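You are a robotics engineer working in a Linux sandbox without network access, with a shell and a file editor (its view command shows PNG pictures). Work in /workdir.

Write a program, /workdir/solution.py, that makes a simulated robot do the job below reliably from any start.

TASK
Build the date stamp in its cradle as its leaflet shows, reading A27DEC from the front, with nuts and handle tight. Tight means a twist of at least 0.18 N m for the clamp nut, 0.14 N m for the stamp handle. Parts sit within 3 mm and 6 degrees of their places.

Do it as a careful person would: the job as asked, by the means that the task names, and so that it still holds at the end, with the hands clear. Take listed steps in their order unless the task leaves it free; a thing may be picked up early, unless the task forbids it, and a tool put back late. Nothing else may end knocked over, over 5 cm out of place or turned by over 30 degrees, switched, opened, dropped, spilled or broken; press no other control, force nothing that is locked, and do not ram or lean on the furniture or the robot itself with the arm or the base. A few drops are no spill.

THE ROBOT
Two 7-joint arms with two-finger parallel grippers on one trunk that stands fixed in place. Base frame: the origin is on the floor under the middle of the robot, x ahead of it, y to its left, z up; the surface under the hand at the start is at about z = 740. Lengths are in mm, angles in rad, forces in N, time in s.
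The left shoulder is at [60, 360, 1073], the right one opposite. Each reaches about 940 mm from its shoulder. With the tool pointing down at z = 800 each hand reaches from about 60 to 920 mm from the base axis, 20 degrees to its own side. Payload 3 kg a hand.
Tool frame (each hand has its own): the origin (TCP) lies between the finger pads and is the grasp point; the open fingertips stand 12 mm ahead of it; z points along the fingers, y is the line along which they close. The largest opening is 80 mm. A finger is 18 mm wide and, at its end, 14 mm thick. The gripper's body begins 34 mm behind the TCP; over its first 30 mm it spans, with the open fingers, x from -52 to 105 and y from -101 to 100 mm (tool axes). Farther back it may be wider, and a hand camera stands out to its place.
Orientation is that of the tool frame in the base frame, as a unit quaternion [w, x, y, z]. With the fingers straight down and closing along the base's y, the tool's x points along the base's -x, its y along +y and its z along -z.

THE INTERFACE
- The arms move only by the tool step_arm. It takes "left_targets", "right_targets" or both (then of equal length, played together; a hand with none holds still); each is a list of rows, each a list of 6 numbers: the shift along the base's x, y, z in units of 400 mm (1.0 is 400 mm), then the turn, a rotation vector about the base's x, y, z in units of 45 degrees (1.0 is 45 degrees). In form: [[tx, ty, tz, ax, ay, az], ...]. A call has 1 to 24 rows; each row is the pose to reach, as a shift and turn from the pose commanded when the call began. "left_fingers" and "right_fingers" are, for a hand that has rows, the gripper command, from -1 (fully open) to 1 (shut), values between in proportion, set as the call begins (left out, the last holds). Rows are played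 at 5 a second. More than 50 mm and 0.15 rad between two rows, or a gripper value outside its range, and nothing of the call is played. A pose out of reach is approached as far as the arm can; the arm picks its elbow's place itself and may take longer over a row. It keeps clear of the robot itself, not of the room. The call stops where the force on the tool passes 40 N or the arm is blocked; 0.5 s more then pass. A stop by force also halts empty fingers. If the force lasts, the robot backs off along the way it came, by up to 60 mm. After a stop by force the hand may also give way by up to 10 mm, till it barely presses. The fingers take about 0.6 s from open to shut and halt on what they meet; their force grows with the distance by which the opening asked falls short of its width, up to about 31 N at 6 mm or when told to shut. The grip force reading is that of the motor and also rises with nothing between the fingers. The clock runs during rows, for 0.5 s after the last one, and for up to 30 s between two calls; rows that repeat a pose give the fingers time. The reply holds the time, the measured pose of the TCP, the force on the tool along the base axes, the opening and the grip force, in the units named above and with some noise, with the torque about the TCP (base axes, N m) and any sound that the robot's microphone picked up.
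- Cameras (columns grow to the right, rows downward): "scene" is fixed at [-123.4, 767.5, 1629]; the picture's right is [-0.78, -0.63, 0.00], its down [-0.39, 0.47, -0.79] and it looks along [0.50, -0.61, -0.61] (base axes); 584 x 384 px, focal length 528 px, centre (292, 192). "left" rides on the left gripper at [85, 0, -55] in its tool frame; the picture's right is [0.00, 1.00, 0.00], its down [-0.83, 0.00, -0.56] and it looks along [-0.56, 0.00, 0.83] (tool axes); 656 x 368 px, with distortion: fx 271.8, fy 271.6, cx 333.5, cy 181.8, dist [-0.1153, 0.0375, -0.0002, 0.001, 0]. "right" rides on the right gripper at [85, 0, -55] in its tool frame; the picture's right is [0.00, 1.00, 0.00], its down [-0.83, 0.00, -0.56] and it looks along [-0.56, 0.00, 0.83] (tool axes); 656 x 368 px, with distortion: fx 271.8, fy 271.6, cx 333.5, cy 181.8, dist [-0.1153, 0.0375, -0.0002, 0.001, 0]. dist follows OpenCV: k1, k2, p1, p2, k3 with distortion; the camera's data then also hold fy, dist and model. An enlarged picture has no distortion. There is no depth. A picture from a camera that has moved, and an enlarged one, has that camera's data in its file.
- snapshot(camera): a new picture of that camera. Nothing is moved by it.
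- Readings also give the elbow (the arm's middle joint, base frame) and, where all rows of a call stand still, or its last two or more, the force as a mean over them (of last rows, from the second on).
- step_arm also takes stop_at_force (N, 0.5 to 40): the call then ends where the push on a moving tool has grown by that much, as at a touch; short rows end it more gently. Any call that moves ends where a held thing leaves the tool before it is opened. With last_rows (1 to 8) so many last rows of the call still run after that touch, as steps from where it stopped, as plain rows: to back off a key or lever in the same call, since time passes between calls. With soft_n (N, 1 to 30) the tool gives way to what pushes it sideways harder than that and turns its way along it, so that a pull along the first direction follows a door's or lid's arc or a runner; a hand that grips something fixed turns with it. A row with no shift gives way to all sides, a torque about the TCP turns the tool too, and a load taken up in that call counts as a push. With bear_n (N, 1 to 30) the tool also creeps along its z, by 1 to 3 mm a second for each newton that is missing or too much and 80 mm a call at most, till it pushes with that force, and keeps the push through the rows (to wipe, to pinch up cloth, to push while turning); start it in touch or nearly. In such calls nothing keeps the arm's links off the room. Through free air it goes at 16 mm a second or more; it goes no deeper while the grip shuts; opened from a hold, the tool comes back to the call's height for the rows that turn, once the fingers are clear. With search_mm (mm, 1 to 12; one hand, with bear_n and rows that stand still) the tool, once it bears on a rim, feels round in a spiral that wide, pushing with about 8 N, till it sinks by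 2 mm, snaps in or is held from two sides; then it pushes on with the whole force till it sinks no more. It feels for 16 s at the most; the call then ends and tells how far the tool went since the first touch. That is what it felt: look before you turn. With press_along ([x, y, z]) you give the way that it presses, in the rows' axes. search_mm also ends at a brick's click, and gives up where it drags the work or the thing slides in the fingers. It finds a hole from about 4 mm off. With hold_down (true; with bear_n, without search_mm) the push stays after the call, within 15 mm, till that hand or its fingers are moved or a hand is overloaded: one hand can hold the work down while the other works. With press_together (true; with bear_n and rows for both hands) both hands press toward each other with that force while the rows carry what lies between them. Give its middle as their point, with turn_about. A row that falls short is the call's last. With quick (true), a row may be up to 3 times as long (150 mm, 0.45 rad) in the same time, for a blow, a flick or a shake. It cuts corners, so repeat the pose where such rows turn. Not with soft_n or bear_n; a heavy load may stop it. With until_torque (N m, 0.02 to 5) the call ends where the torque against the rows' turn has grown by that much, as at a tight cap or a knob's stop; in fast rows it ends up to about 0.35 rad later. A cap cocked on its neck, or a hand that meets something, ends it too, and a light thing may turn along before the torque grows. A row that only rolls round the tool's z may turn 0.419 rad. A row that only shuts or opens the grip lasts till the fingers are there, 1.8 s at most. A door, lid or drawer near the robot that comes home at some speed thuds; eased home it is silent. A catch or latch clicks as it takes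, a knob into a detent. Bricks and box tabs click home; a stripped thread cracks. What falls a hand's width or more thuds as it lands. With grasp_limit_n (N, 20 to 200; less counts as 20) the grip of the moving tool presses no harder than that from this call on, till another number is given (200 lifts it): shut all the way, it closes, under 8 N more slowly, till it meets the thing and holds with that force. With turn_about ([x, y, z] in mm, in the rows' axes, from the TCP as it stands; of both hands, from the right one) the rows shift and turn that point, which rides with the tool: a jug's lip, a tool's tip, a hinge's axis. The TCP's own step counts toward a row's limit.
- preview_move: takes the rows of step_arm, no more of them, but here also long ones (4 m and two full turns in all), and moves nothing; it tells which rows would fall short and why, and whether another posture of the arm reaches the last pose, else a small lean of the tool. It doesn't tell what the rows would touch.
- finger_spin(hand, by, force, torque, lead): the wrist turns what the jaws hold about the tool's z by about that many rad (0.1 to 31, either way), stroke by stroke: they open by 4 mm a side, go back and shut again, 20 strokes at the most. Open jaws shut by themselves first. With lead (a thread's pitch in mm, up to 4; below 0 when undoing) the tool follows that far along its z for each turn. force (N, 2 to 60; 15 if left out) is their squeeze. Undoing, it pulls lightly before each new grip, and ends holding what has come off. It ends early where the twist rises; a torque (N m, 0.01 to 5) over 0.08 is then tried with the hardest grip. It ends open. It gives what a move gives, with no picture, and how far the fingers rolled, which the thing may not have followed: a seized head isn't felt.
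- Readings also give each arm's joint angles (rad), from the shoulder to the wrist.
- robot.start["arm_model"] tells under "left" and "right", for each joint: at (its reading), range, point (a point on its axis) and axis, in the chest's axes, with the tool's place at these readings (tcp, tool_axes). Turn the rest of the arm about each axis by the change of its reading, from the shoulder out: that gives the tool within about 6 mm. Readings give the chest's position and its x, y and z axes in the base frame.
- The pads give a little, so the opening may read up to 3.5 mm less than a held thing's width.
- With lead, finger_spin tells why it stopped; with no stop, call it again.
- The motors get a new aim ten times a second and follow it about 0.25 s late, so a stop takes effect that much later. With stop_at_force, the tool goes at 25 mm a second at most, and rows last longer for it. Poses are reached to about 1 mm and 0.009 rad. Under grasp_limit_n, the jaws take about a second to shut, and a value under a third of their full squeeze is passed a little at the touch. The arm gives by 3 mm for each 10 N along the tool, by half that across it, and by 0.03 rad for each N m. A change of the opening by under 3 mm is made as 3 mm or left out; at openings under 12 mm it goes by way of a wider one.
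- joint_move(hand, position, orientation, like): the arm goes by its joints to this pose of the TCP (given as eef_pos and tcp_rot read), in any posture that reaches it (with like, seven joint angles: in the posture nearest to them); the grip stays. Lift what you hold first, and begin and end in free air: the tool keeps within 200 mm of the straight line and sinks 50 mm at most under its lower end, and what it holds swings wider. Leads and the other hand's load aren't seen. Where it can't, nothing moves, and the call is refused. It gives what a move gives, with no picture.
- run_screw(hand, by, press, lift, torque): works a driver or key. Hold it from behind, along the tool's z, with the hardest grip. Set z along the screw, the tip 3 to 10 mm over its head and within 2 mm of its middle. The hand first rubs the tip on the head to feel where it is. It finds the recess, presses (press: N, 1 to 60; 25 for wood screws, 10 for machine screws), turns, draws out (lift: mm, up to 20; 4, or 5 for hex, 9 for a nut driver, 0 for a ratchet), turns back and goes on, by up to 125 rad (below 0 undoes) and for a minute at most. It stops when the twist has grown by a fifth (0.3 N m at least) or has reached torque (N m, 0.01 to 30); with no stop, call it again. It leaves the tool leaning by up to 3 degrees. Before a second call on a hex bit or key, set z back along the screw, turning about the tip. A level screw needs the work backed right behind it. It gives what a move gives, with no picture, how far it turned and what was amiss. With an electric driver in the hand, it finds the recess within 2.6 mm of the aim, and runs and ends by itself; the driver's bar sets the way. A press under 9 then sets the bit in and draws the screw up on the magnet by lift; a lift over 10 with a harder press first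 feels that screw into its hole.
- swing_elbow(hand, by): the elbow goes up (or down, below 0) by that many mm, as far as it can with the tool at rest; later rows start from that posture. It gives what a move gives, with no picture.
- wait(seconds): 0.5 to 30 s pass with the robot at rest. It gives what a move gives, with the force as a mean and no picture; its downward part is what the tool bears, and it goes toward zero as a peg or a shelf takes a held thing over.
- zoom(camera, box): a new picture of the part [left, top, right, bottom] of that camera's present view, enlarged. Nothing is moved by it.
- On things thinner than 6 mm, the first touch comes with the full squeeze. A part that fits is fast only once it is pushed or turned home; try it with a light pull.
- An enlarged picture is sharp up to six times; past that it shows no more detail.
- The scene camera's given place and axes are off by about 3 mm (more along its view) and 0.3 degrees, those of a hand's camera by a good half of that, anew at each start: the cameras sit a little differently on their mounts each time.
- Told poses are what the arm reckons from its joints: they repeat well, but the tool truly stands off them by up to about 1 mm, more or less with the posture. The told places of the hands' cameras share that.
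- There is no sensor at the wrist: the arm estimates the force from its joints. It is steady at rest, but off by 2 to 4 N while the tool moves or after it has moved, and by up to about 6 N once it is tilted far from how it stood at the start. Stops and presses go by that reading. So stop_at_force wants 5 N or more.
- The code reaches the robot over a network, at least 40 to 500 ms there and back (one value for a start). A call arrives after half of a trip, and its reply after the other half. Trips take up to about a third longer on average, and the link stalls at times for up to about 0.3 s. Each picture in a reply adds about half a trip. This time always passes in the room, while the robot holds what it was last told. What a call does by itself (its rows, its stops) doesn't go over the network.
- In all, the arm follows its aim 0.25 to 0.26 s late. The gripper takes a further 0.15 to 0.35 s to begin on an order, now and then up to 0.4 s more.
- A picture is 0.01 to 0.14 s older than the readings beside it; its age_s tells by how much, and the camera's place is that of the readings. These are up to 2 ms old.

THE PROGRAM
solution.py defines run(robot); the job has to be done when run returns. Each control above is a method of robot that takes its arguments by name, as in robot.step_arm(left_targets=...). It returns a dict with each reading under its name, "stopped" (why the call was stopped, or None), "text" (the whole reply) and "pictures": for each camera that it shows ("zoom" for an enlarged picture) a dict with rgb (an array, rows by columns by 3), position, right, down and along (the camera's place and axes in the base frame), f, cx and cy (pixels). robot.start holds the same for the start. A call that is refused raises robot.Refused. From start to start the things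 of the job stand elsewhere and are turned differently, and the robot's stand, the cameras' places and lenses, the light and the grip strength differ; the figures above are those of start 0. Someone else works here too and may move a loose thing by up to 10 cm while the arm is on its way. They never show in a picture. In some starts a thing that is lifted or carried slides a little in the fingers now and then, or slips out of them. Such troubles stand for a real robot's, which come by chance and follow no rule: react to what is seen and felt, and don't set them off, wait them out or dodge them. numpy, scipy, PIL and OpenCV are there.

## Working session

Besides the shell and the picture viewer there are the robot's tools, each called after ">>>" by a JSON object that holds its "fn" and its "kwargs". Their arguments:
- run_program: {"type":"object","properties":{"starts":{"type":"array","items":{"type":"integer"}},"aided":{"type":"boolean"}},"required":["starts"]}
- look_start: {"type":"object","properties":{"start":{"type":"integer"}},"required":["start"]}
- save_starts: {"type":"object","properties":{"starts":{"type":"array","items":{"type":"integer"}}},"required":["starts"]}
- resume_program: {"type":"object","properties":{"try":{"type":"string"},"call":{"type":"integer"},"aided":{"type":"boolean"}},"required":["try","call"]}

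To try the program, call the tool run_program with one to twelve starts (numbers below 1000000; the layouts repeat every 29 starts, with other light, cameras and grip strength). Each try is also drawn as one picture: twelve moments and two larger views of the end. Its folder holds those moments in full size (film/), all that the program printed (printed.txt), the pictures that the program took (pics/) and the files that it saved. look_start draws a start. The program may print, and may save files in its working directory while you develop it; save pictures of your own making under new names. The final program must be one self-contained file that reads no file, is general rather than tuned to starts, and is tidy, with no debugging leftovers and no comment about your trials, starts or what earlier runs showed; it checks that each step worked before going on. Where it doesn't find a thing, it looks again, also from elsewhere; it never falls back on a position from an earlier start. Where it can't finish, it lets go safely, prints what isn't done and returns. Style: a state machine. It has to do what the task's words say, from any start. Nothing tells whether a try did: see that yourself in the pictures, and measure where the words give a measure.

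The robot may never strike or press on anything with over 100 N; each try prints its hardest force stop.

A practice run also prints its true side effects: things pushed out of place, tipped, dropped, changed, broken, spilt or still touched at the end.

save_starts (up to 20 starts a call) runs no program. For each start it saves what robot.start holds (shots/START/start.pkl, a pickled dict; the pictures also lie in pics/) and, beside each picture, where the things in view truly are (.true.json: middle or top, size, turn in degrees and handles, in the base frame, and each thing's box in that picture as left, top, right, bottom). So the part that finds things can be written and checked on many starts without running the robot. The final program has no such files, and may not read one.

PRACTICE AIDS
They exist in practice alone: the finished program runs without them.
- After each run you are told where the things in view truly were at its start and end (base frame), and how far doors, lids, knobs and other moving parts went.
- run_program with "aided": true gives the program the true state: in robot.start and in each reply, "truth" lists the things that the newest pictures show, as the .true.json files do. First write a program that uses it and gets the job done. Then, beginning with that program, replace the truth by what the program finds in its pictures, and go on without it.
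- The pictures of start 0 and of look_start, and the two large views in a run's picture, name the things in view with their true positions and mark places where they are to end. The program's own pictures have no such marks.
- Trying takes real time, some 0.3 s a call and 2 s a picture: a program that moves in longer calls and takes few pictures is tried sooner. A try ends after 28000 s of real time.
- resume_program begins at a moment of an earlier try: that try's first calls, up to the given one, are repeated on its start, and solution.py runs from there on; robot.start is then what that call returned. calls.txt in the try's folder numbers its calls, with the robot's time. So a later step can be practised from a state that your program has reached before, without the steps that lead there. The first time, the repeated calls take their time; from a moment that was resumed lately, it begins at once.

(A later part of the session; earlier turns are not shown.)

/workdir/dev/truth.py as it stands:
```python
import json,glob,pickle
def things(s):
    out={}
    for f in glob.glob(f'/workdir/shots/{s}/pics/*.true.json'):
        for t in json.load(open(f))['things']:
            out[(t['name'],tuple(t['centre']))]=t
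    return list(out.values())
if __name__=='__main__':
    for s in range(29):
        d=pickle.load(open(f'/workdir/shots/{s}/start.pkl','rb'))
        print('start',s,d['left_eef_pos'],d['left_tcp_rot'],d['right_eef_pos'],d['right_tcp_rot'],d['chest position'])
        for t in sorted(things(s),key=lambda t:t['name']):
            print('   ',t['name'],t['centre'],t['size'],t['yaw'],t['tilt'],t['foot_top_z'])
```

View /workdir/dev/m.png

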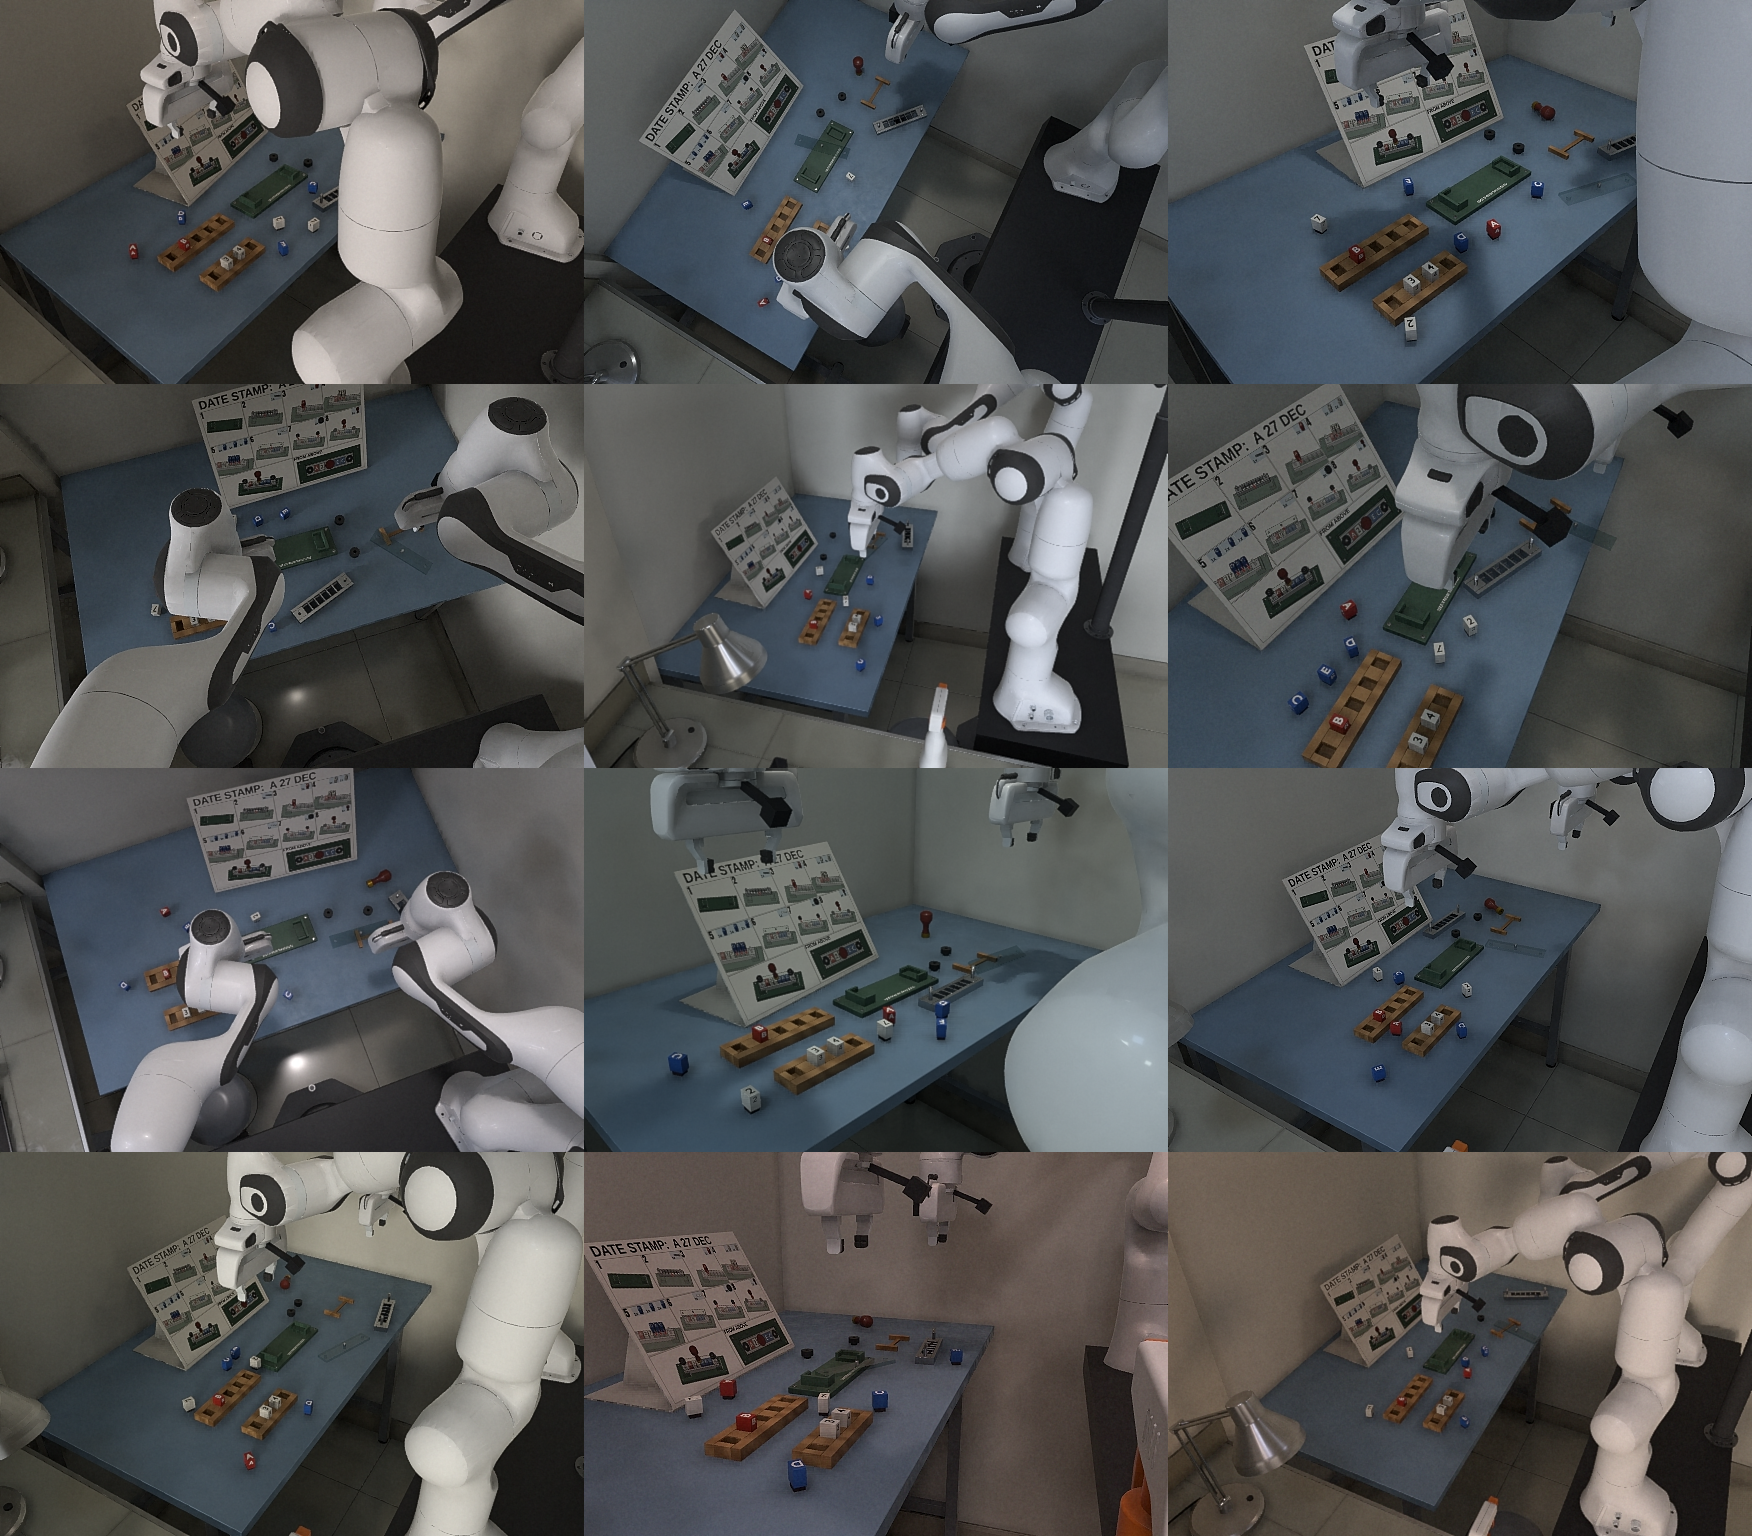

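```bash
cd /workdir && python3 -c "
import sys; sys.path.insert(0,'dev')
from truth import *
import numpy as np
def f(t): return '%4d %4d %3d y%4d t%2d'%(*t['centre'],t['yaw'],t['tilt'])
for s in range(29):
    T={t['name']:t for t in things(s)}
    print('%2d'%s,' | '.join((n[-5:]+' '+f(T[n])) if n in T else n[-5:]+' '*24 for n in ['clear cover','stamp handle','type frame','cover rest']), T['letter b type']['centre'][:2])
import collections
R=collections.defaultdict(list)
for s in range(29):
    for t in things(s): R[t['name']].append(t['centre']+[t['tilt']])
for k,v in R.items(): print(k,len(v),np.min(v,0),np.max(v,0))
for s in range(29):
    d=pickle.load(open(f'/workdir/shots/{s}/start.pkl','rb'))
    p=d['pictures']['left'];q=d['pictures']['right']
    if s<10: print(p['rgb'].shape,p['f'],p['cx'],p['cy'],p.get('dist'),np.round(p['position']-d['left_eef_pos'],1),p['along'],q['f'],np.round(q['position']-d['right_eef_pos'],1),q['along'])
"
```

```text
 0 cover  557 -459 759 y 113 t 7 | andle  790 -415 755 y  85 t84 | frame  476 -179 762 y  81 t 0 |  rest  540 -388 746 y -58 t 0 [640.0, 230.0]
 1 cover  752  -46 760 y  12 t 0 | andle  785 -337 776 y-106 t 0 | frame  583 -244 762 y-130 t 0 |  rest  700 -295 746 y -90 t 0 [740.0, 280.0]
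 2 cover  463 -197 748 y  69 t 0 | andle  734 -361 755 y -19 t84 | frame  503 -392 762 y  76 t 0 |  rest                         [640.0, 280.0]
 3 cover  598 -301 757 y-139 t 6 | andle  677 -446 755 y  49 t84 | frame  539  -62 762 y 110 t 0 |  rest                         [690.0, 280.0]
 4 cover  632 -259 760 y-104 t 0 | andle  725 -483 755 y  33 t84 | frame  523 -383 762 y -79 t 0 |  rest  643 -328 746 y -95 t 0 [690.0, 230.0]
 5 cover  538 -247 751 y 173 t 3 | andle  724 -303 776 y -91 t 0 | frame  633  -79 762 y  65 t 0 |  rest  605 -258 746 y-113 t 0 [740.0, 330.0]
 6 cover  569 -256 760 y  88 t 5 | andle  702 -366 755 y  96 t84 | frame  564 -411 762 y-166 t 0 |  rest                         [640.0, 280.0]
 7 cover  611 -374 756 y -97 t28 | andle  859 -409 776 y -56 t 0 | frame  586 -160 762 y -89 t 0 |  rest  647 -331 746 y -89 t 0 [690.0, 230.0]
 8 cover  615 -134 748 y-170 t 0 | andle  780 -317 755 y 157 t84 | frame  862 -148 762 y  87 t 0 |  rest                         [740.0, 330.0]
 9 cover  490 -151 748 y-109 t 0 | andle  823 -392 755 y -67 t84 | frame  456 -366 762 y -77 t 0 |  rest  600 -345 746 y -90 t 0 [640.0, 230.0]
10 cover  600 -102 760 y-122 t 0 | andle  739 -507 755 y -38 t84 | frame  500 -299 762 y  96 t 0 |  rest  600 -345 746 y -90 t 0 [640.0, 230.0]
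11 cover  522 -221 752 y 168 t 2 | andle  873 -339 755 y 126 t84 | frame  575 -463 762 y-153 t 0 |  rest                         [690.0, 280.0]
12 cover  484  -76 748 y-171 t 0 | andle  595 -394 776 y-114 t 0 | frame  479 -228 762 y-121 t 0 |  rest                         [640.0, 280.0]
13 cover  684 -260 760 y  79 t 0 | andle  696 -468 776 y-116 t 0 | frame  550 -121 762 y -97 t 0 |  rest                         [690.0, 230.0]
14 cover  612 -311 760 y-107 t 0 | andle  832 -397 755 y 139 t84 | frame  496 -232 762 y 106 t 0 |  rest  624 -350 746 y-102 t 0 [640.0, 230.0]
15 cover  497 -270 748 y  85 t 0 | andle  638 -476 755 y   5 t84 | frame  786 -465 762 y 102 t 0 |  rest  600 -345 746 y -90 t 0 [640.0, 230.0]
16 cover  679   -5 759 y -34 t 7 | andle  843 -422 755 y 160 t84 | frame  597 -383 762 y  83 t 0 |  rest                         [740.0, 280.0]Traceback (most recent call last):
  File "<string>", line 8, in <module>
    print('%2d'%s,' | '.join((n[-5:]+' '+f(T[n])) if n in T else n[-5:]+' '*24 for n in ['clear cover','stamp handle','type frame','cover rest']), T['letter b type']['centre'][:2])
                                                                                                                                                   ~^^^^^^^^^^^^^^^^^
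KeyError: 'letter b type'
```

```bash
cd /workdir && python3 -c "
import sys; sys.path.insert(0,'dev')
from truth import *
import numpy as np
def f(t): return '%4d %4d %3d y%4d t%2d'%(*t['centre'],t['yaw'],t['tilt'])
for s in range(17,29):
    T={t['name']:t for t in things(s)}
    print('%2d'%s,' | '.join((n[-5:]+' '+f(T[n])) if n in T else n[-5:]+' '*24 for n in ['clear cover','stamp handle','type frame','cover rest']), T.get('letter b type',{'centre':[0,0]})['centre'][:2])
import collections
R=collections.defaultdict(list)
for s in range(29):
    for t in things(s): R[t['name']].append(t['centre']+[t['tilt']])
for k,v in R.items(): print(k,len(v),np.min(v,0),np.max(v,0))
for s in range(29):
    d=pickle.load(open(f'/workdir/shots/{s}/start.pkl','rb'))
    p=d['pictures']['left'];q=d['pictures']['right']
    if s<10: print(p['rgb'].shape,p['f'],p['cx'],p['cy'],p.get('dist'),np.round(p['position']-d['left_eef_pos'],1),p['along'],q['f'],np.round(q['position']-d['right_eef_pos'],1),q['along'])
"
```

```text
17 cover  526  -51 756 y  97 t16 | andle  732 -245 755 y   1 t84 | frame  424 -189 762 y  90 t 0 |  rest  550 -295 746 y -90 t 0 [0, 0]
18 cover  500  -81 748 y-138 t 0 | andle  800 -383 755 y 136 t84 | frame  513 -241 762 y  -9 t 0 |  rest  600 -345 746 y -90 t 0 [640.0, 230.0]
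19 cover  612 -397 748 y -29 t 0 | andle  830 -468 755 y -65 t84 | frame  624 -140 762 y -51 t 0 |  rest  642 -322 746 y -86 t 0 [740.0, 280.0]
20 cover  654  -59 760 y -12 t 0 | andle  814 -476 755 y 105 t84 | frame  556 -338 762 y -95 t 0 |  rest                         [690.0, 230.0]
21 cover  679 -138 759 y 104 t11 | andle  715 -437 755 y  70 t84 | frame  590 -261 762 y  95 t 0 |  rest  668 -235 746 y -98 t 0 [740.0, 280.0]
22 cover  567 -368 755 y  72 t24 | andle  733 -380 755 y 101 t84 | frame  439 -330 762 y -55 t 0 |  rest  550 -245 746 y -92 t 0 [590.0, 280.0]
23 cover  550 -202 748 y 177 t 0 | andle  797 -295 776 y -64 t 0 | frame  537 -330 762 y  91 t 0 |  rest  650 -345 746 y -90 t 0 [690.0, 230.0]
24 cover  575 -302 758 y -18 t 7 | andle  700 -504 755 y-166 t84 | frame  559 -111 762 y -55 t 0 |  rest  618 -362 746 y -90 t 0 [690.0, 230.0]
25 cover  714 -157 760 y -91 t 0 | andle  813 -182 755 y   4 t84 | frame  583 -117 762 y -63 t 0 |  rest  682 -285 746 y-104 t 0 [740.0, 330.0]
26 cover  685 -263 754 y  79 t21 | andle  851 -346 755 y  53 t84 | frame  553 -139 762 y-118 t 0 |  rest                         [690.0, 280.0]
27 cover  632  -57 755 y 130 t 5 | andle  804 -460 755 y 160 t84 | frame  592 -234 762 y 126 t 0 |  rest                         [740.0, 230.0]
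28 cover  721 -348 748 y 176 t 0 | andle  686 -489 755 y -78 t84 | frame  505 -422 762 y  91 t 0 |  rest  600 -295 746 y -90 t 0 [0, 0]
type frame 29 [ 424. -465.  762.    0.] [862. -62. 762.   0.]
letter a type 29 [472. -98. 756.   0.] [845. 429. 756.   0.]
figure two type 29 [428. -53. 756.   0.] [849. 452. 756.   0.]
figure seven type 29 [ 444. -182.  748.    0.] [857. 396. 756.  90.]
letter d type 29 [ 447. -150.  756.    0.] [833. 397. 756.   0.]
letter e type 28 [ 411. -236.  756.    0.] [852. 470. 756.   0.]
letter c type 29 [ 392. -143.  756.    0.] [834. 415. 756.   0.]
clear cover 29 [ 463. -459.  748.    0.] [752.  -5. 760.  28.]
clamp nut 58 [ 622. -380.  749.    0.] [835. -28. 749.   0.]
stamp handle 29 [ 595. -507.  755.    0.] [ 873. -182.  776.   84.]
cover rest 18 [ 540. -388.  746.    0.] [ 700. -235.  746.    0.]
letter b type 27 [590. 230. 762.   0.] [740. 330. 762.   0.]
figure four type 29 [470.  89. 762.   0.] [620. 270. 762.   0.]
figure three type 29 [470. 129. 762.   0.] [620. 310. 762.   0.]
letter holder 19 [590. 190. 749.   0.] [740. 290. 749.   0.]
figure holder 24 [470. 190. 749.   0.] [620. 290. 749.   0.]
(368, 656, 3) 271.8 333.5 181.8 [-0.1153  0.0375 -0.0002  0.001   0.    ] [-84.8   0.3  54.6] [ 0.5639  0.0017 -0.8259] 271.8 [-85.9   1.2  54.9] [ 0.5631  0.0015 -0.8264]
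(368, 656, 3) 271.8 333.5 181.8 [-0.1153  0.0375 -0.0002  0.001   0.    ] [-84.6   0.5  54.4] [ 0.5628  0.0022 -0.8266] 271.8 [-85.8   1.2  54.8] [ 0.5624  0.0026 -0.8268]
(368, 656, 3) 271.8 333.5 181.8 [-0.1153  0.0375 -0.0002  0.001   0.    ] [-84.9   0.4  54.2] [ 5.633e-01  8.000e-04 -8.264e-01] 271.8 [-85.6   1.2  54.8] [ 0.5622  0.0011 -0.8271]
(368, 656, 3) 271.8 333.5 181.8 [-0.1153  0.0375 -0.0002  0.001   0.    ] [-84.8   0.4  54.8] [ 0.5629  0.0012 -0.8265] 271.8 [-85.7   1.2  54.8] [ 0.5627  0.0011 -0.8267]
(368, 656, 3) 271.8 333.5 181.8 [-0.1153  0.0375 -0.0002  0.001   0.    ] [-85.    0.5  54.7] [ 5.609e-01  1.000e-04 -8.279e-01] 271.8 [-85.4   0.8  54.7] [ 5.610e-01  7.000e-04 -8.279e-01]
(368, 656, 3) 271.8 333.5 181.8 [-0.1153  0.0375 -0.0002  0.001   0.    ] [-84.9   0.2  54.5] [ 5.614e-01  2.000e-04 -8.275e-01] 271.8 [-85.5   1.   54.8] [ 5.630e-01 -5.000e-04 -8.264e-01]
(368, 656, 3) 271.8 333.5 181.8 [-0.1153  0.0375 -0.0002  0.001   0.    ] [-85.    0.3  54.6] [ 5.619e-01  8.000e-04 -8.271e-01] 271.8 [-85.8   1.   54.7] [ 0.5624  0.0012 -0.8268]
(368, 656, 3) 271.8 333.5 181.8 [-0.1153  0.0375 -0.0002  0.001   0.    ] [-84.9   0.4  54.5] [ 5.621e-01  5.000e-04 -8.270e-01] 271.8 [-85.7   1.   54.8] [ 5.615e-01 -4.000e-04 -8.275e-01]
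(368, 656, 3) 271.8 333.5 181.8 [-0.1153  0.0375 -0.0002  0.001   0.    ] [-85.    0.4  54.6] [ 0.5613  0.     -0.8276] 271.8 [-85.7   1.   54.7] [ 5.614e-01  1.000e-04 -8.275e-01]
(368, 656, 3) 271.8 333.5 181.8 [-0.1153  0.0375 -0.0002  0.001   0.    ] [-84.8   0.3  55. ] [ 0.5628  0.     -0.8266] 271.8 [-85.8   1.2  54.5] [ 0.5627 -0.001  -0.8267]
```

```bash
cd /workdir && python3 dev/truth.py 2>/dev/null | awk '/^start/{s=$2} /type/ && !/frame/ {if ($0 !~ / 0 \[74[06].0/) print s,$0}'
cat > dev/lib0.py <<'EOF'
import numpy as np, pickle, cv2
from scipy.spatial.transform import Rotation as Rot
def Rq(q): return Rot.from_quat([q[1],q[2],q[3],q[0]]).as_matrix()
DOWN=np.diag([-1.,1,-1])
def Rz(a): return Rot.from_rotvec([0,0,a]).as_matrix()
def Ry(a): return Rot.from_rotvec([0,a,0]).as_matrix()
def Rx(a): return Rot.from_rotvec([a,0,0]).as_matrix()
D=np.radians
class B:
    def __init__(s,robot): s.r=robot; s.last=robot.start; s.n=0
    def pose(s,h): return np.array(s.last[h+'_eef_pos']),Rq(s.last[h+'_tcp_rot'])
    def go(s,h,p,R,fingers=None,step=40,astep=.13,hold=1,**kw):
        for _ in range(5):
            p0,R0=s.pose(h)
            d=np.array(p,float)-p0; w=Rot.from_matrix(R@R0.T).as_rotvec()
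            n=max(1,int(np.ceil(max(np.linalg.norm(d)/step,np.linalg.norm(w)/astep))))
            m=min(n,24-hold)
            rows=[list(np.r_[d/400,w/D(45)]*(i+1)/n) for i in range(m)]
            rows+=[rows[-1]]*hold
            a={h+'_targets':[[float(x) for x in r] for r in rows]}
            if fingers is not None: a[h+'_fingers']=fingers
            s.last=s.r.step_arm(**a,**kw)
            if m==n or s.last['stopped']: break
        return s.last
    def save(s,name,rep):
        pickle.dump(rep,open(name+'.pkl','wb'))
EOF
cat dev/lib0.py > solution.py; cat >> solution.py <<'EOF'
def run(robot):
    b=B(robot)
    print(robot.start.get('truth'))
    r=b.go('left',[680,0,930],Ry(D(-30))@DOWN)
    print(r['text']); print(r.keys(), r['pictures'].keys())
    r=robot.snapshot(camera='left'); print(r['text']); print(r.keys())
    for box in ([170,30,500,300],[170,30,340,170],[330,30,500,170],[170,130,340,270],[330,130,500,270]):
        r=robot.zoom(camera='left',box=box)
        print(r['text']); print({k:(v.shape if k=='rgb' else v) for k,v in r['pictures']['zoom'].items()})
EOF
```

```text
18     figure seven type [444.0, 54.0, 748.0] [16.0, 24.0, 32.0] -112.0 90 [740.0, 756.0]
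```

>>> {"fn": "run_program", "kwargs": {"starts": [0], "aided": true}}

```text
start 0: the program ran to its end; ended at 3 s after 7 calls; force stops 0; side effects: none; picture: runs/003_start0/film.png
truly, at the start (base frame, mm): type frame middle [476.0, -179.0, 762.0], turned 81.0 degrees; letter a type middle [723.0, 314.0, 756.0], turned -130.0 degrees; figure two type middle [520.0, 26.0, 756.0], turned -26.0 degrees; figure seven type middle [448.0, -22.0, 756.0], turned 172.0 degrees; letter d type middle [726.0, 161.0, 756.0], turned -143.0 degrees; letter e type middle [455.0, 88.0, 756.0], turned 67.0 degrees; letter c type middle [542.0, -143.0, 756.0], turned 112.0 degrees; clear cover middle [557.0, -459.0, 759.0], turned 113.0 degrees; clamp nut middle [724.0, -193.0, 749.0], turned 29.0 degrees; clamp nut middle [628.0, -234.0, 749.0], turned -110.0 degrees; stamp handle middle [790.0, -415.0, 755.0], turned 85.0 degrees; cover rest middle [540.0, -388.0, 746.0], turned -58.0 degrees; letter b type middle [640.0, 230.0, 762.0], turned -90.0 degrees; figure four type middle [520.0, 170.0, 762.0], turned -90.0 degrees; figure three type middle [520.0, 210.0, 762.0], turned -90.0 degrees; letter holder middle [640.0, 190.0, 749.0], turned -90.0 degrees
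truly, at the end (base frame, mm): type frame middle [476.0, -179.0, 762.0], turned 81.0 degrees; letter a type middle [723.0, 314.0, 756.0], turned -130.0 degrees; figure two type middle [520.0, 26.0, 756.0], turned -26.0 degrees; figure seven type middle [448.0, -22.0, 756.0], turned 172.0 degrees; letter d type middle [726.0, 161.0, 756.0], turned -143.0 degrees; letter e type middle [455.0, 88.0, 756.0], turned 67.0 degrees; letter c type middle [542.0, -143.0, 756.0], turned 112.0 degrees; clear cover middle [557.0, -459.0, 759.0], turned 113.0 degrees; clamp nut middle [724.0, -193.0, 749.0], turned 29.0 degrees; clamp nut middle [628.0, -234.0, 749.0], turned -110.0 degrees; stamp handle middle [790.0, -415.0, 755.0], turned 85.0 degrees; date stamp leaflet middle [894.0, -80.0, 873.0], turned -79.0 degrees; letter holder middle [640.0, 190.0, 749.0], turned -90.0 degrees; cover rest middle [540.0, -388.0, 746.0], turned -58.0 degrees; figure four type middle [520.0, 170.0, 762.0], turned -90.0 degrees; letter b type middle [640.0, 230.0, 762.0], turned -90.0 degrees
[0.3, 0.3, -0.7]
right_wrist_torque: [-0.1, 0.07, -0.05]
right_grip_width: 80.1
right_grasp_force: 0.1
right_joint angles: [0.087, -0.382, 0.105, 2.688, 0.052, 0.836, 0.148]
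right_elbow: [16.9, -355.0, 1396.8]
left joints allow a turn about the tool's z of: [4.887, -2.094]
chest position: [-0.1, -0.1, 1073.1]
chest axes: [[1.0, -0.0001, -0.0001], [0.0001, 1.0, 0.0001], [0.0001, -0.0001, 1.0]]
dict_keys(['stopped', 'text', 'clock', 'left_eef_pos', 'left_tcp_rot', 'left_ft_force', 'left_wrist_torque', 'left_grip_width', 'left_grasp_force', 'left_joint angles', 'left_elbow', 'right_eef_pos', 'right_tcp_rot', 'right_ft_force', 'right_wrist_torque', 'right_grip_width', 'right_grasp_force', 'right_joint angles', 'right_elbow', "left joints allow a turn about the tool's z of", 'chest position', 'chest axes', 'truth', 'pictures']) dict_keys([])
taken
dict_keys(['stopped', 'text', 'taken', 'truth', 'pictures'])
1.29 times; it has an f, cx and cy of its own
{'position': array([ 5.794e+02, -1.000e-01,  9.348e+02]), 'right': array([-0.0025,  1.    , -0.0034]), 'down': array([0.4334, 0.0043, 0.9012]), 'along': array([ 9.012e-01,  7.000e-04, -4.334e-01]), 'f': 351.2, 'cx': 326.4, 'cy': 210.4, 'age_s': 0.052, 'rgb': (373, 656, 3)}
2.47 times; it has an f, cx and cy of its own
{'position': array([579.4,   0. , 934.8]), 'right': array([-0.0025,  1.    , -0.0035]), 'down': array([0.4334, 0.0042, 0.9013]), 'along': array([ 9.013e-01,  7.000e-04, -4.334e-01]), 'f': 670.7, 'cx': 536.4, 'cy': 401.9, 'age_s': 0.046, 'rgb': (373, 656, 3)}
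2.47 times; it has an f, cx and cy of its own
{'position': array([ 5.794e+02, -1.000e-01,  9.348e+02]), 'right': array([-0.0025,  1.    , -0.0034]), 'down': array([0.4334, 0.0042, 0.9012]), 'along': array([ 9.013e-01,  7.000e-04, -4.334e-01]), 'f': 672.3, 'cx': 112.3, 'cy': 402.0, 'age_s': 0.03, 'rgb': (373, 656, 3)}
2.53 times; it has an f, cx and cy of its own
{'position': array([ 5.794e+02, -1.000e-01,  9.349e+02]), 'right': array([-0.0025,  1.    , -0.0034]), 'down': array([0.4334, 0.0042, 0.9012]), 'along': array([ 9.013e-01,  7.000e-04, -4.334e-01]), 'f': 688.3, 'cx': 538.0, 'cy': 137.3, 'age_s': 0.037, 'rgb': (373, 656, 3)}
2.54 times; it has an f, cx and cy of its own
{'position': array([ 5.794e+02, -1.000e-01,  9.349e+02]), 'right': array([-0.0025,  1.    , -0.0034]), 'down': array([0.4335, 0.0042, 0.9012]), 'along': array([ 9.012e-01,  8.000e-04, -4.335e-01]), 'f': 689.6, 'cx': 110.4, 'cy': 137.3, 'age_s': 0.044, 'rgb': (373, 656, 3)}
```

```bash
cd /workdir && ls -R runs/003_start0; head -c 3000 runs/003_start0/printed.txt; cat runs/003_start0/calls.txt; python3 -c "
import cv2,glob,numpy as np
fs=sorted(glob.glob('runs/003_start0/pics/*.png'));print(fs)
ims=[cv2.resize(cv2.imread(f),(656,373))[::-1,::-1] for f in fs[-6:]]
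cv2.imwrite('dev/m.png',np.vstack([np.hstack(ims[i*2:i*2+2][::-1]) for i in (0,2,1)]))
"
```

```text
runs/003_start0:
calls.txt
film
film.png
pics
printed.txt
solution.py

runs/003_start0/film:
00_0s.png
01_0s.png
02_0s.png
03_0s.png
04_0s.png
05_0s.png
06_3s.png
07_3s.png
08_3s.png
09_3s.png
10_3s.png
11_3s.png

runs/003_start0/pics:
000_left.json
000_left.png
000_right.json
000_right.png
000_scene.json
000_scene.png
002_left.json
002_left.png
003_zoom.json
003_zoom.png
004_zoom.json
004_zoom.png
005_zoom.json
005_zoom.png
006_zoom.json
006_zoom.png
007_zoom.json
007_zoom.png
[{'name': 'type frame', 'centre': [476.0, -179.0, 762.0], 'size': [172.0, 40.0, 44.0], 'yaw': 81.0, 'tilt': 0, 'foot_top_z': [740.0, 784.0]}, {'name': 'letter a type', 'centre': [723.0, 314.0, 756.0], 'size': [16.0, 24.0, 32.0], 'yaw': -130.0, 'tilt': 0, 'foot_top_z': [740.0, 772.0]}, {'name': 'figure two type', 'centre': [520.0, 26.0, 756.0], 'size': [16.0, 24.0, 32.0], 'yaw': -26.0, 'tilt': 0, 'foot_top_z': [740.0, 772.0]}, {'name': 'figure seven type', 'centre': [448.0, -22.0, 756.0], 'size': [16.0, 24.0, 32.0], 'yaw': 172.0, 'tilt': 0, 'foot_top_z': [740.0, 772.0]}, {'name': 'letter d type', 'centre': [726.0, 161.0, 756.0], 'size': [16.0, 24.0, 32.0], 'yaw': -143.0, 'tilt': 0, 'foot_top_z': [740.0, 772.0]}, {'name': 'letter e type', 'centre': [455.0, 88.0, 756.0], 'size': [16.0, 24.0, 32.0], 'yaw': 67.0, 'tilt': 0, 'foot_top_z': [740.0, 772.0]}, {'name': 'letter c type', 'centre': [542.0, -143.0, 756.0], 'size': [16.0, 24.0, 32.0], 'yaw': 112.0, 'tilt': 0, 'foot_top_z': [740.0, 772.0]}, {'name': 'clear cover', 'centre': [557.0, -459.0, 759.0], 'size': [172.0, 36.0, 17.0], 'yaw': 113.0, 'tilt': 7, 'foot_top_z': [740.0, 778.0]}, {'name': 'clamp nut', 'centre': [724.0, -193.0, 749.0], 'size': [27.0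, 27.0, 18.0], 'yaw': 29.0, 'tilt': 0, 'foot_top_z': [740.0, 758.0]}, {'name': 'clamp nut', 'centre': [628.0, -234.0, 749.0], 'size': [27.0, 27.0, 18.0], 'yaw': -110.0, 'tilt': 0, 'foot_top_z': [740.0, 758.0]}, {'name': 'stamp handle', 'centre': [790.0, -415.0, 755.0], 'size': [34.0, 34.0, 73.0], 'yaw': 85.0, 'tilt': 84, 'foot_top_z': [735.0, 776.0]}, {'name': 'cover rest', 'centre': [540.0, -388.0, 746.0], 'size': [110.0, 52.0, 12.0], 'yaw': -58.0, 'tilt': 0, 'foot_top_z': [740.0, 752.0]}, {'name': 'letter b type', 'centre': [640.0, 230.0, 762.0], 'size': [16.0, 24.0, 32.0], 'yaw': -90.0, 'tilt': 0, 'foot_top_z': [746.0, 778.0]}, {'name': 'figure four type', 'centre': [520.0, 170.0, 762.0], 'size': [16.0, 24.0, 32.0], 'yaw': -90.0, 'tilt': 0, 'foot_top_z': [746.0, 778.0]}, {'name': 'figure three type', 'centre': [520.0, 210.0, 762.0], 'size': [16.0, 24.0, 32.0], 'yaw': -90.0, 'tilt': 0, 'foot_top_z': [746.0, 778.0]}, {'name': 'letter holder', 'centre': [640.0, 190.0, 749.0], 'size': [200.0, 56.0, 18.0], 'yaw': -90.0, 'tilt': 0, 'foot_top_z': [740.0, 758.0]}]
clock: 2.4
left_eef_pos: [680.4, -0.4, 930.1]
left_tcp_rot: [0.259, -0.001, 0.966, -0.001]
left_ft_force: [-0.7, -0.8, -1.4]
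left_wrist_torque: [0.07, -0.31, 0.14]
left_grip_width: 80.1
left_grasp_force: 0.0
left_joint angles: [0.593, 0.527, -0.073, 1.841, -0.628, 0.382, 1.082]
left_elbow: [254.0, 237.1, 1305.0]
right_eef_pos: [440.4, -287.7, 993.3]
right_tcp_rot: [0.0, 0.0, 1.0, 0.0]
right_ft_force: [0.3, 0.3, -0.7]
right_wrist_torque: [-0.1, 0.07, -0.05]
right_grip_width: 80.1
right_grasp_force: 0.1
right_joint angles: [0.087, -0.382, 0.105, 2.688, 0.052, 0.836, 0.148]
right_elbow: [16.9, -355.0, 1396.8]
left joints allow a turn about the tool's z of: [4.887, -2.094]
chest position: [-0.1, -0.1,1 2.4 s step_arm
2 2.4 s snapshot
3 2.6 s zoom
4 2.8 s zoom
5 2.9 s zoom
6 3.0 s zoom
7 3.2 s zoom
['runs/003_start0/pics/000_left.png', 'runs/003_start0/pics/000_right.png', 'runs/003_start0/pics/000_scene.png', 'runs/003_start0/pics/002_left.png', 'runs/003_start0/pics/003_zoom.png', 'runs/003_start0/pics/004_zoom.png', 'runs/003_start0/pics/005_zoom.png', 'runs/003_start0/pics/006_zoom.png', 'runs/003_start0/pics/007_zoom.png']
```

View /workdir/dev/m.png

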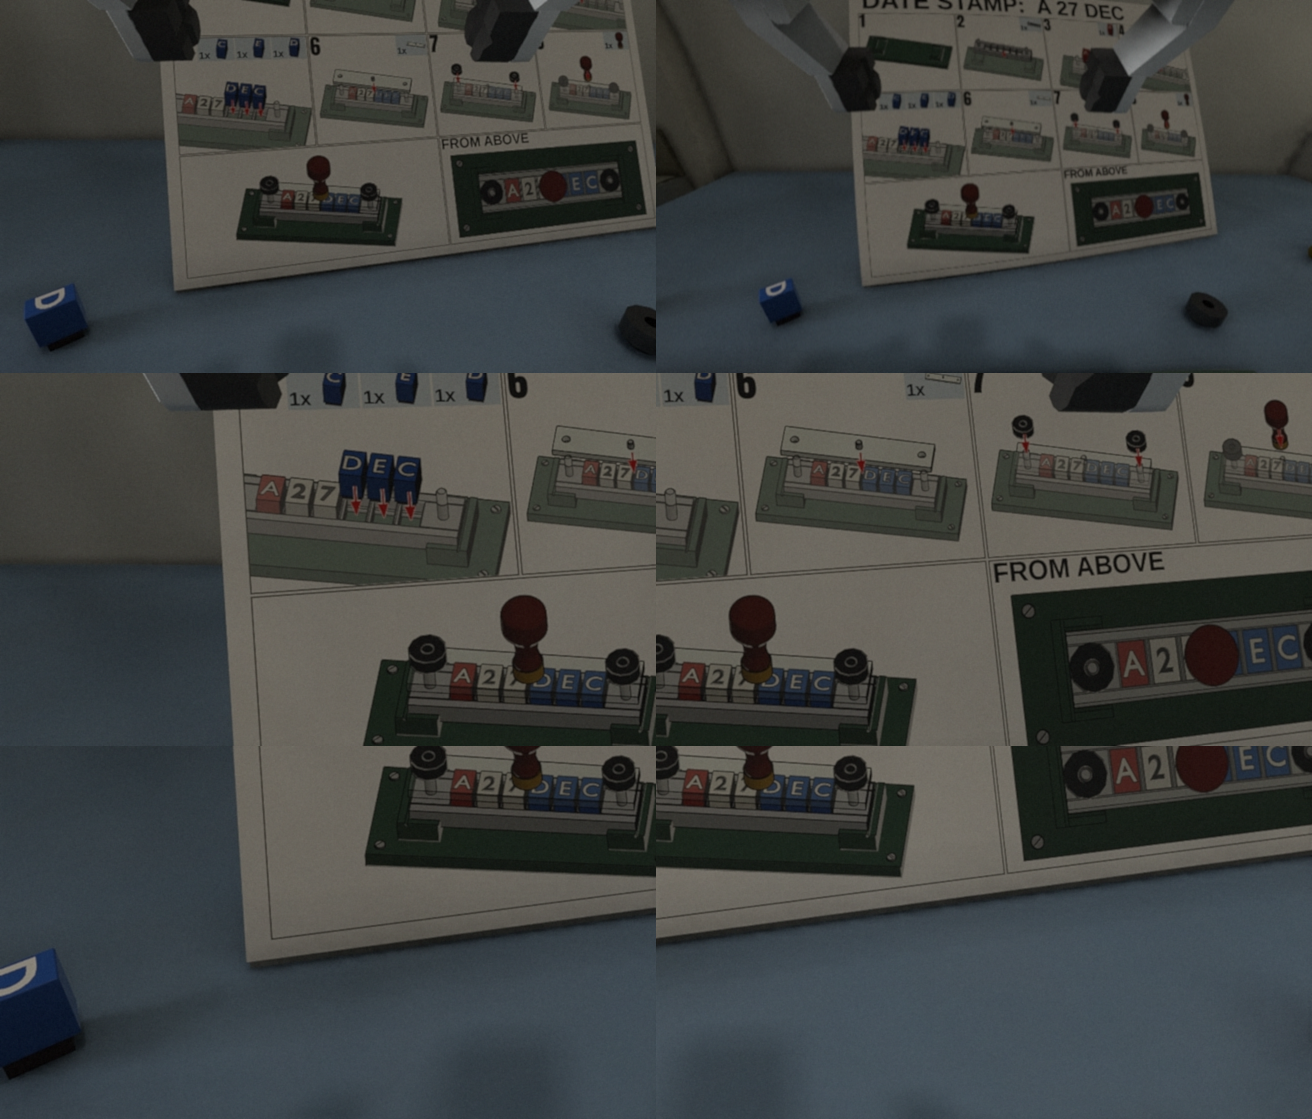

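```bash
cd /workdir && cat >> dev/lib0.py <<'EOF'
    def cam(s,h):
        p,R=s.pose(h)
        c=dict(s.r.start['pictures'][h]) if h in s.r.start['pictures'] else dict(f=271.8,fy=271.6,cx=333.5,cy=181.8,dist=np.array([-0.1153,0.0375,-0.0002,0.001,0]))
        c['position']=p+R@[85,0,-55]; c['right']=R@[0,1,0]; c['down']=R@[-.827,0,-.562]; c['along']=R@[-.562,0,.827]
        return c
    def zoom(s,h,P,size):
        c=s.cam(h); d=np.array(P)-c['position']
        x,y,z=d@c['right'],d@c['down'],d@c['along']; x/=z;y/=z
        r2=x*x+y*y; k=1+c['dist'][0]*r2+c['dist'][1]*r2*r2
        u,v=c['cx']+c['f']*x*k,c['cy']+c['f']*y*k
        w=size/2*c['f']/z; hh=w*368/656
        r=s.r.zoom(camera=h,box=[int(max(0,u-w)),int(max(0,v-hh)),int(min(656,u+w)),int(min(368,v+hh))])
        print(r['text'],u,v,w)
        return r
def tcp_for(P,R,dist):
    return np.array(P)-R@(np.array([85,0,-55])+dist*np.array([-.562,0,.827]))
EOF
cat dev/lib0.py > solution.py; cat >> solution.py <<'EOF'
def run(robot):
    b=B(robot)
    b.go('right',[440,-400,1000],DOWN)
    R=Ry(D(-30))@DOWN
    b.go('left',[680,-80,1060],R)
    robot.snapshot(camera='left')
    c=np.array([894,-80,873.]); u=Rz(D(-79))@[1,0,0]
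    for a in (-135,-45,45,135):
        b.zoom('left',c+a*u+[30,0,70],150)
    for a in (-135,-45,45,135):
        b.zoom('left',c+a*u+[0,0,0],150)
    R=Ry(D(15))@DOWN
    b.go('left',tcp_for([640,-60,750],R,250),R)
    b.zoom('left',[640,-60,750],300)
    b.zoom('left',[640,10,750],150)
    b.zoom('left',[640,-130,750],150)
    b.zoom('left',[520,26,756],90)
    b.go('left',[600,300,1000],DOWN)
    b.go('right',tcp_for([476,-179,762],R,250),R)
    b.zoom('right',[476,-179,762],220)
    b.zoom('right',[486,-119,762],120)
    b.zoom('right',[466,-239,762],120)
    R=Ry(D(-20))@DOWN
    b.go('right',tcp_for([476,-179,762],R,200),R)
    b.zoom('right',[476,-179,762],220)
    b.zoom('right',[486,-119,762],120)
    b.zoom('right',[542,-143,756],100)
    b.zoom('right',[628,-234,749],100)
    b.go('right',[500,-400,950],DOWN)
    b.go('right',tcp_for([557,-459,759],DOWN,220),DOWN)
    b.zoom('right',[557,-459,759],220)
    b.zoom('right',[557,-459,759],100)
    b.go('right',tcp_for([790,-415,755],DOWN,220),DOWN)
    b.zoom('right',[790,-415,755],110)
    R=Rz(D(-50))@DOWN
    b.go('right',tcp_for([790,-415,755],R,220),R)
    b.zoom('right',[790,-415,755],110)
    b.go('right',tcp_for([628,-234,749],DOWN,220),DOWN)
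    b.zoom('right',[628,-234,749],70)
EOF
cat > dev/mont.py <<'EOF'
import cv2,glob,numpy as np,sys
def mont(fs,cols=2,flip=True,gain=None,out='/workdir/dev/m.png',size=(656,368)):
    ims=[]
    for f in fs:
        im=cv2.imread(f) if isinstance(f,str) else f
        h,w=im.shape[:2]; k=min(size[0]/w,size[1]/h)
        im=cv2.resize(im,(int(w*k),int(h*k)),interpolation=cv2.INTER_AREA)
        if flip: im=im[::-1,::-1]
        g=gain or min(4,230/np.percentile(im,99.5))
        im=np.clip(im.astype(float)*g,0,255).astype(np.uint8)
        o=np.zeros((size[1],size[0],3),np.uint8); o[:im.shape[0],:im.shape[1]]=im
        if isinstance(f,str): cv2.putText(o,f.split('/')[-1][:-4],(4,14),0,.45,(0,255,255),1)
        ims.append(o)
    while len(ims)%cols: ims.append(ims[0]*0)
    cv2.imwrite(out,np.vstack([np.hstack(ims[i:i+cols]) for i in range(0,len(ims),cols)]))
if __name__=='__main__':
    d=sys.argv[1]; a,b=int(sys.argv[2]),int(sys.argv[3])
    fs=[f for f in sorted(glob.glob(d+'/pics/*.png')) if a<=int(f.split('/')[-1].split('_')[0])<=b]
    mont(fs,int(sys.argv[4]) if len(sys.argv)>4 else 2,out=sys.argv[5] if len(sys.argv)>5 else '/workdir/dev/m.png')
EOF
```

```text
(no output)
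```

>>> {"fn": "run_program", "kwargs": {"starts": [0]}}

```text
start 0: the program ran to its end; ended at 27 s after 36 calls; force stops 0; side effects: none; picture: runs/004_start0/film.png
truly, at the start (base frame, mm): type frame middle [476.0, -179.0, 762.0], turned 81.0 degrees; letter a type middle [723.0, 314.0, 756.0], turned -130.0 degrees; figure two type middle [520.0, 26.0, 756.0], turned -26.0 degrees; figure seven type middle [448.0, -22.0, 756.0], turned 172.0 degrees; letter d type middle [726.0, 161.0, 756.0], turned -143.0 degrees; letter e type middle [455.0, 88.0, 756.0], turned 67.0 degrees; letter c type middle [542.0, -143.0, 756.0], turned 112.0 degrees; clear cover middle [557.0, -459.0, 759.0], turned 113.0 degrees; clamp nut middle [724.0, -193.0, 749.0], turned 29.0 degrees; clamp nut middle [628.0, -234.0, 749.0], turned -110.0 degrees; stamp handle middle [790.0, -415.0, 755.0], turned 85.0 degrees; cover rest middle [540.0, -388.0, 746.0], turned -58.0 degrees; letter b type middle [640.0, 230.0, 762.0], turned -90.0 degrees; figure four type middle [520.0, 170.0, 762.0], turned -90.0 degrees; figure three type middle [520.0, 210.0, 762.0], turned -90.0 degrees; letter holder middle [640.0, 190.0, 749.0], turned -90.0 degrees
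truly, at the end (base frame, mm): type frame middle [476.0, -179.0, 762.0], turned 81.0 degrees; letter a type middle [723.0, 314.0, 756.0], turned -130.0 degrees; figure two type middle [520.0, 26.0, 756.0], turned -26.0 degrees; figure seven type middle [448.0, -22.0, 756.0], turned 172.0 degrees; letter d type middle [726.0, 161.0, 756.0], turned -143.0 degrees; letter e type middle [455.0, 88.0, 756.0], turned 67.0 degrees; letter c type middle [542.0, -143.0, 756.0], turned 112.0 degrees; clear cover middle [557.0, -459.0, 759.0], turned 113.0 degrees; clamp nut middle [724.0, -193.0, 749.0], turned 29.0 degrees; clamp nut middle [628.0, -234.0, 749.0], turned -110.0 degrees; stamp handle middle [790.0, -415.0, 755.0], turned 85.0 degrees; cover rest middle [540.0, -388.0, 746.0], turned -58.0 degrees; letter b type middle [640.0, 230.0, 762.0], turned -90.0 degrees; figure three type middle [520.0, 210.0, 762.0], turned -90.0 degrees; letter holder middle [640.0, 190.0, 749.0], turned -90.0 degrees; figure four type middle [520.0, 170.0, 762.0], turned -90.0 degrees
5.21 times; it has an f, cx and cy of its own 436.8722156981418 204.8886330213095 59.69866832032595
5.67 times; it has an f, cx and cy of its own 366.76144452251026 210.1477563270782 57.15433857759073
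5.89 times; it has an f, cx and cy of its own 301.01977880500624 214.65849946409847 54.818019825367536
5.86 times; it has an f, cx and cy of its own 241.5479242133031 218.38819565375223 52.66520502341095
5.25 times; it has an f, cx and cy of its own 435.4955844317152 145.80921695872217 59.05393104728835
5.72 times; it has an f, cx and cy of its own 366.23650033840164 152.66497353941563 56.56311486725892
5.93 times; it has an f, cx and cy of its own 301.1395600858822 159.45564367691503 54.273913464191104
5.95 times; it has an f, cx and cy of its own 242.09447693376293 165.90846525761702 52.16279997323658
1.91 times; it has an f, cx and cy of its own 333.55183264721376 182.0887925563446 162.9083552653462
3.88 times; it has an f, cx and cy of its own 409.0160630195365 182.28952377613004 81.5765942311216
3.86 times; it has an f, cx and cy of its own 258.3071415081072 181.88357772703046 81.33212788869255
4.75 times; it has an f, cx and cy of its own 442.41824687330796 41.41730148520912 59.658188441570765
2.67 times; it has an f, cx and cy of its own 333.81028973727007 181.61500966156905 119.71192431267889
4.95 times; it has an f, cx and cy of its own 397.8851994911838 191.63970684877313 64.48710706970488
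4.78 times; it has an f, cx and cy of its own 268.1149424106874 171.33995477609795 66.12834222682883
2.10 times; it has an f, cx and cy of its own 332.94565641498144 182.35339956547588 149.4623774607274
4.05 times; it has an f, cx and cy of its own 410.4721970788914 189.81498849110835 78.2597770538949
6.09 times; it has an f, cx and cy of its own 370.76021819113424 217.89320062296017 52.856623068042204
7.70 times; it has an f, cx and cy of its own 287.9938984555734 246.38614326866585 41.13064839813959
2.33 times; it has an f, cx and cy of its own 332.94925520604824 181.70978061278788 135.85795447706164
5.29 times; it has an f, cx and cy of its own 332.94925520604824 181.70978061278788 61.75361567139166
4.78 times; it has an f, cx and cy of its own 333.93714796830267 181.92623970096878 68.03389041362523
4.78 times; it has an f, cx and cy of its own 332.319171389269 180.86624141226812 68.03879472276397
7.51 times; it has an f, cx and cy of its own 333.9678483188855 183.4440244332346 43.209951334079534
```

```bash
cd /workdir && python3 dev/mont.py runs/004_start0 4 11 2 dev/m.png; python3 dev/mont.py runs/004_start0 12 25 2 dev/m2.png; python3 dev/mont.py runs/004_start0 25 40 2 dev/m3.png
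```

```text
(no output)
```

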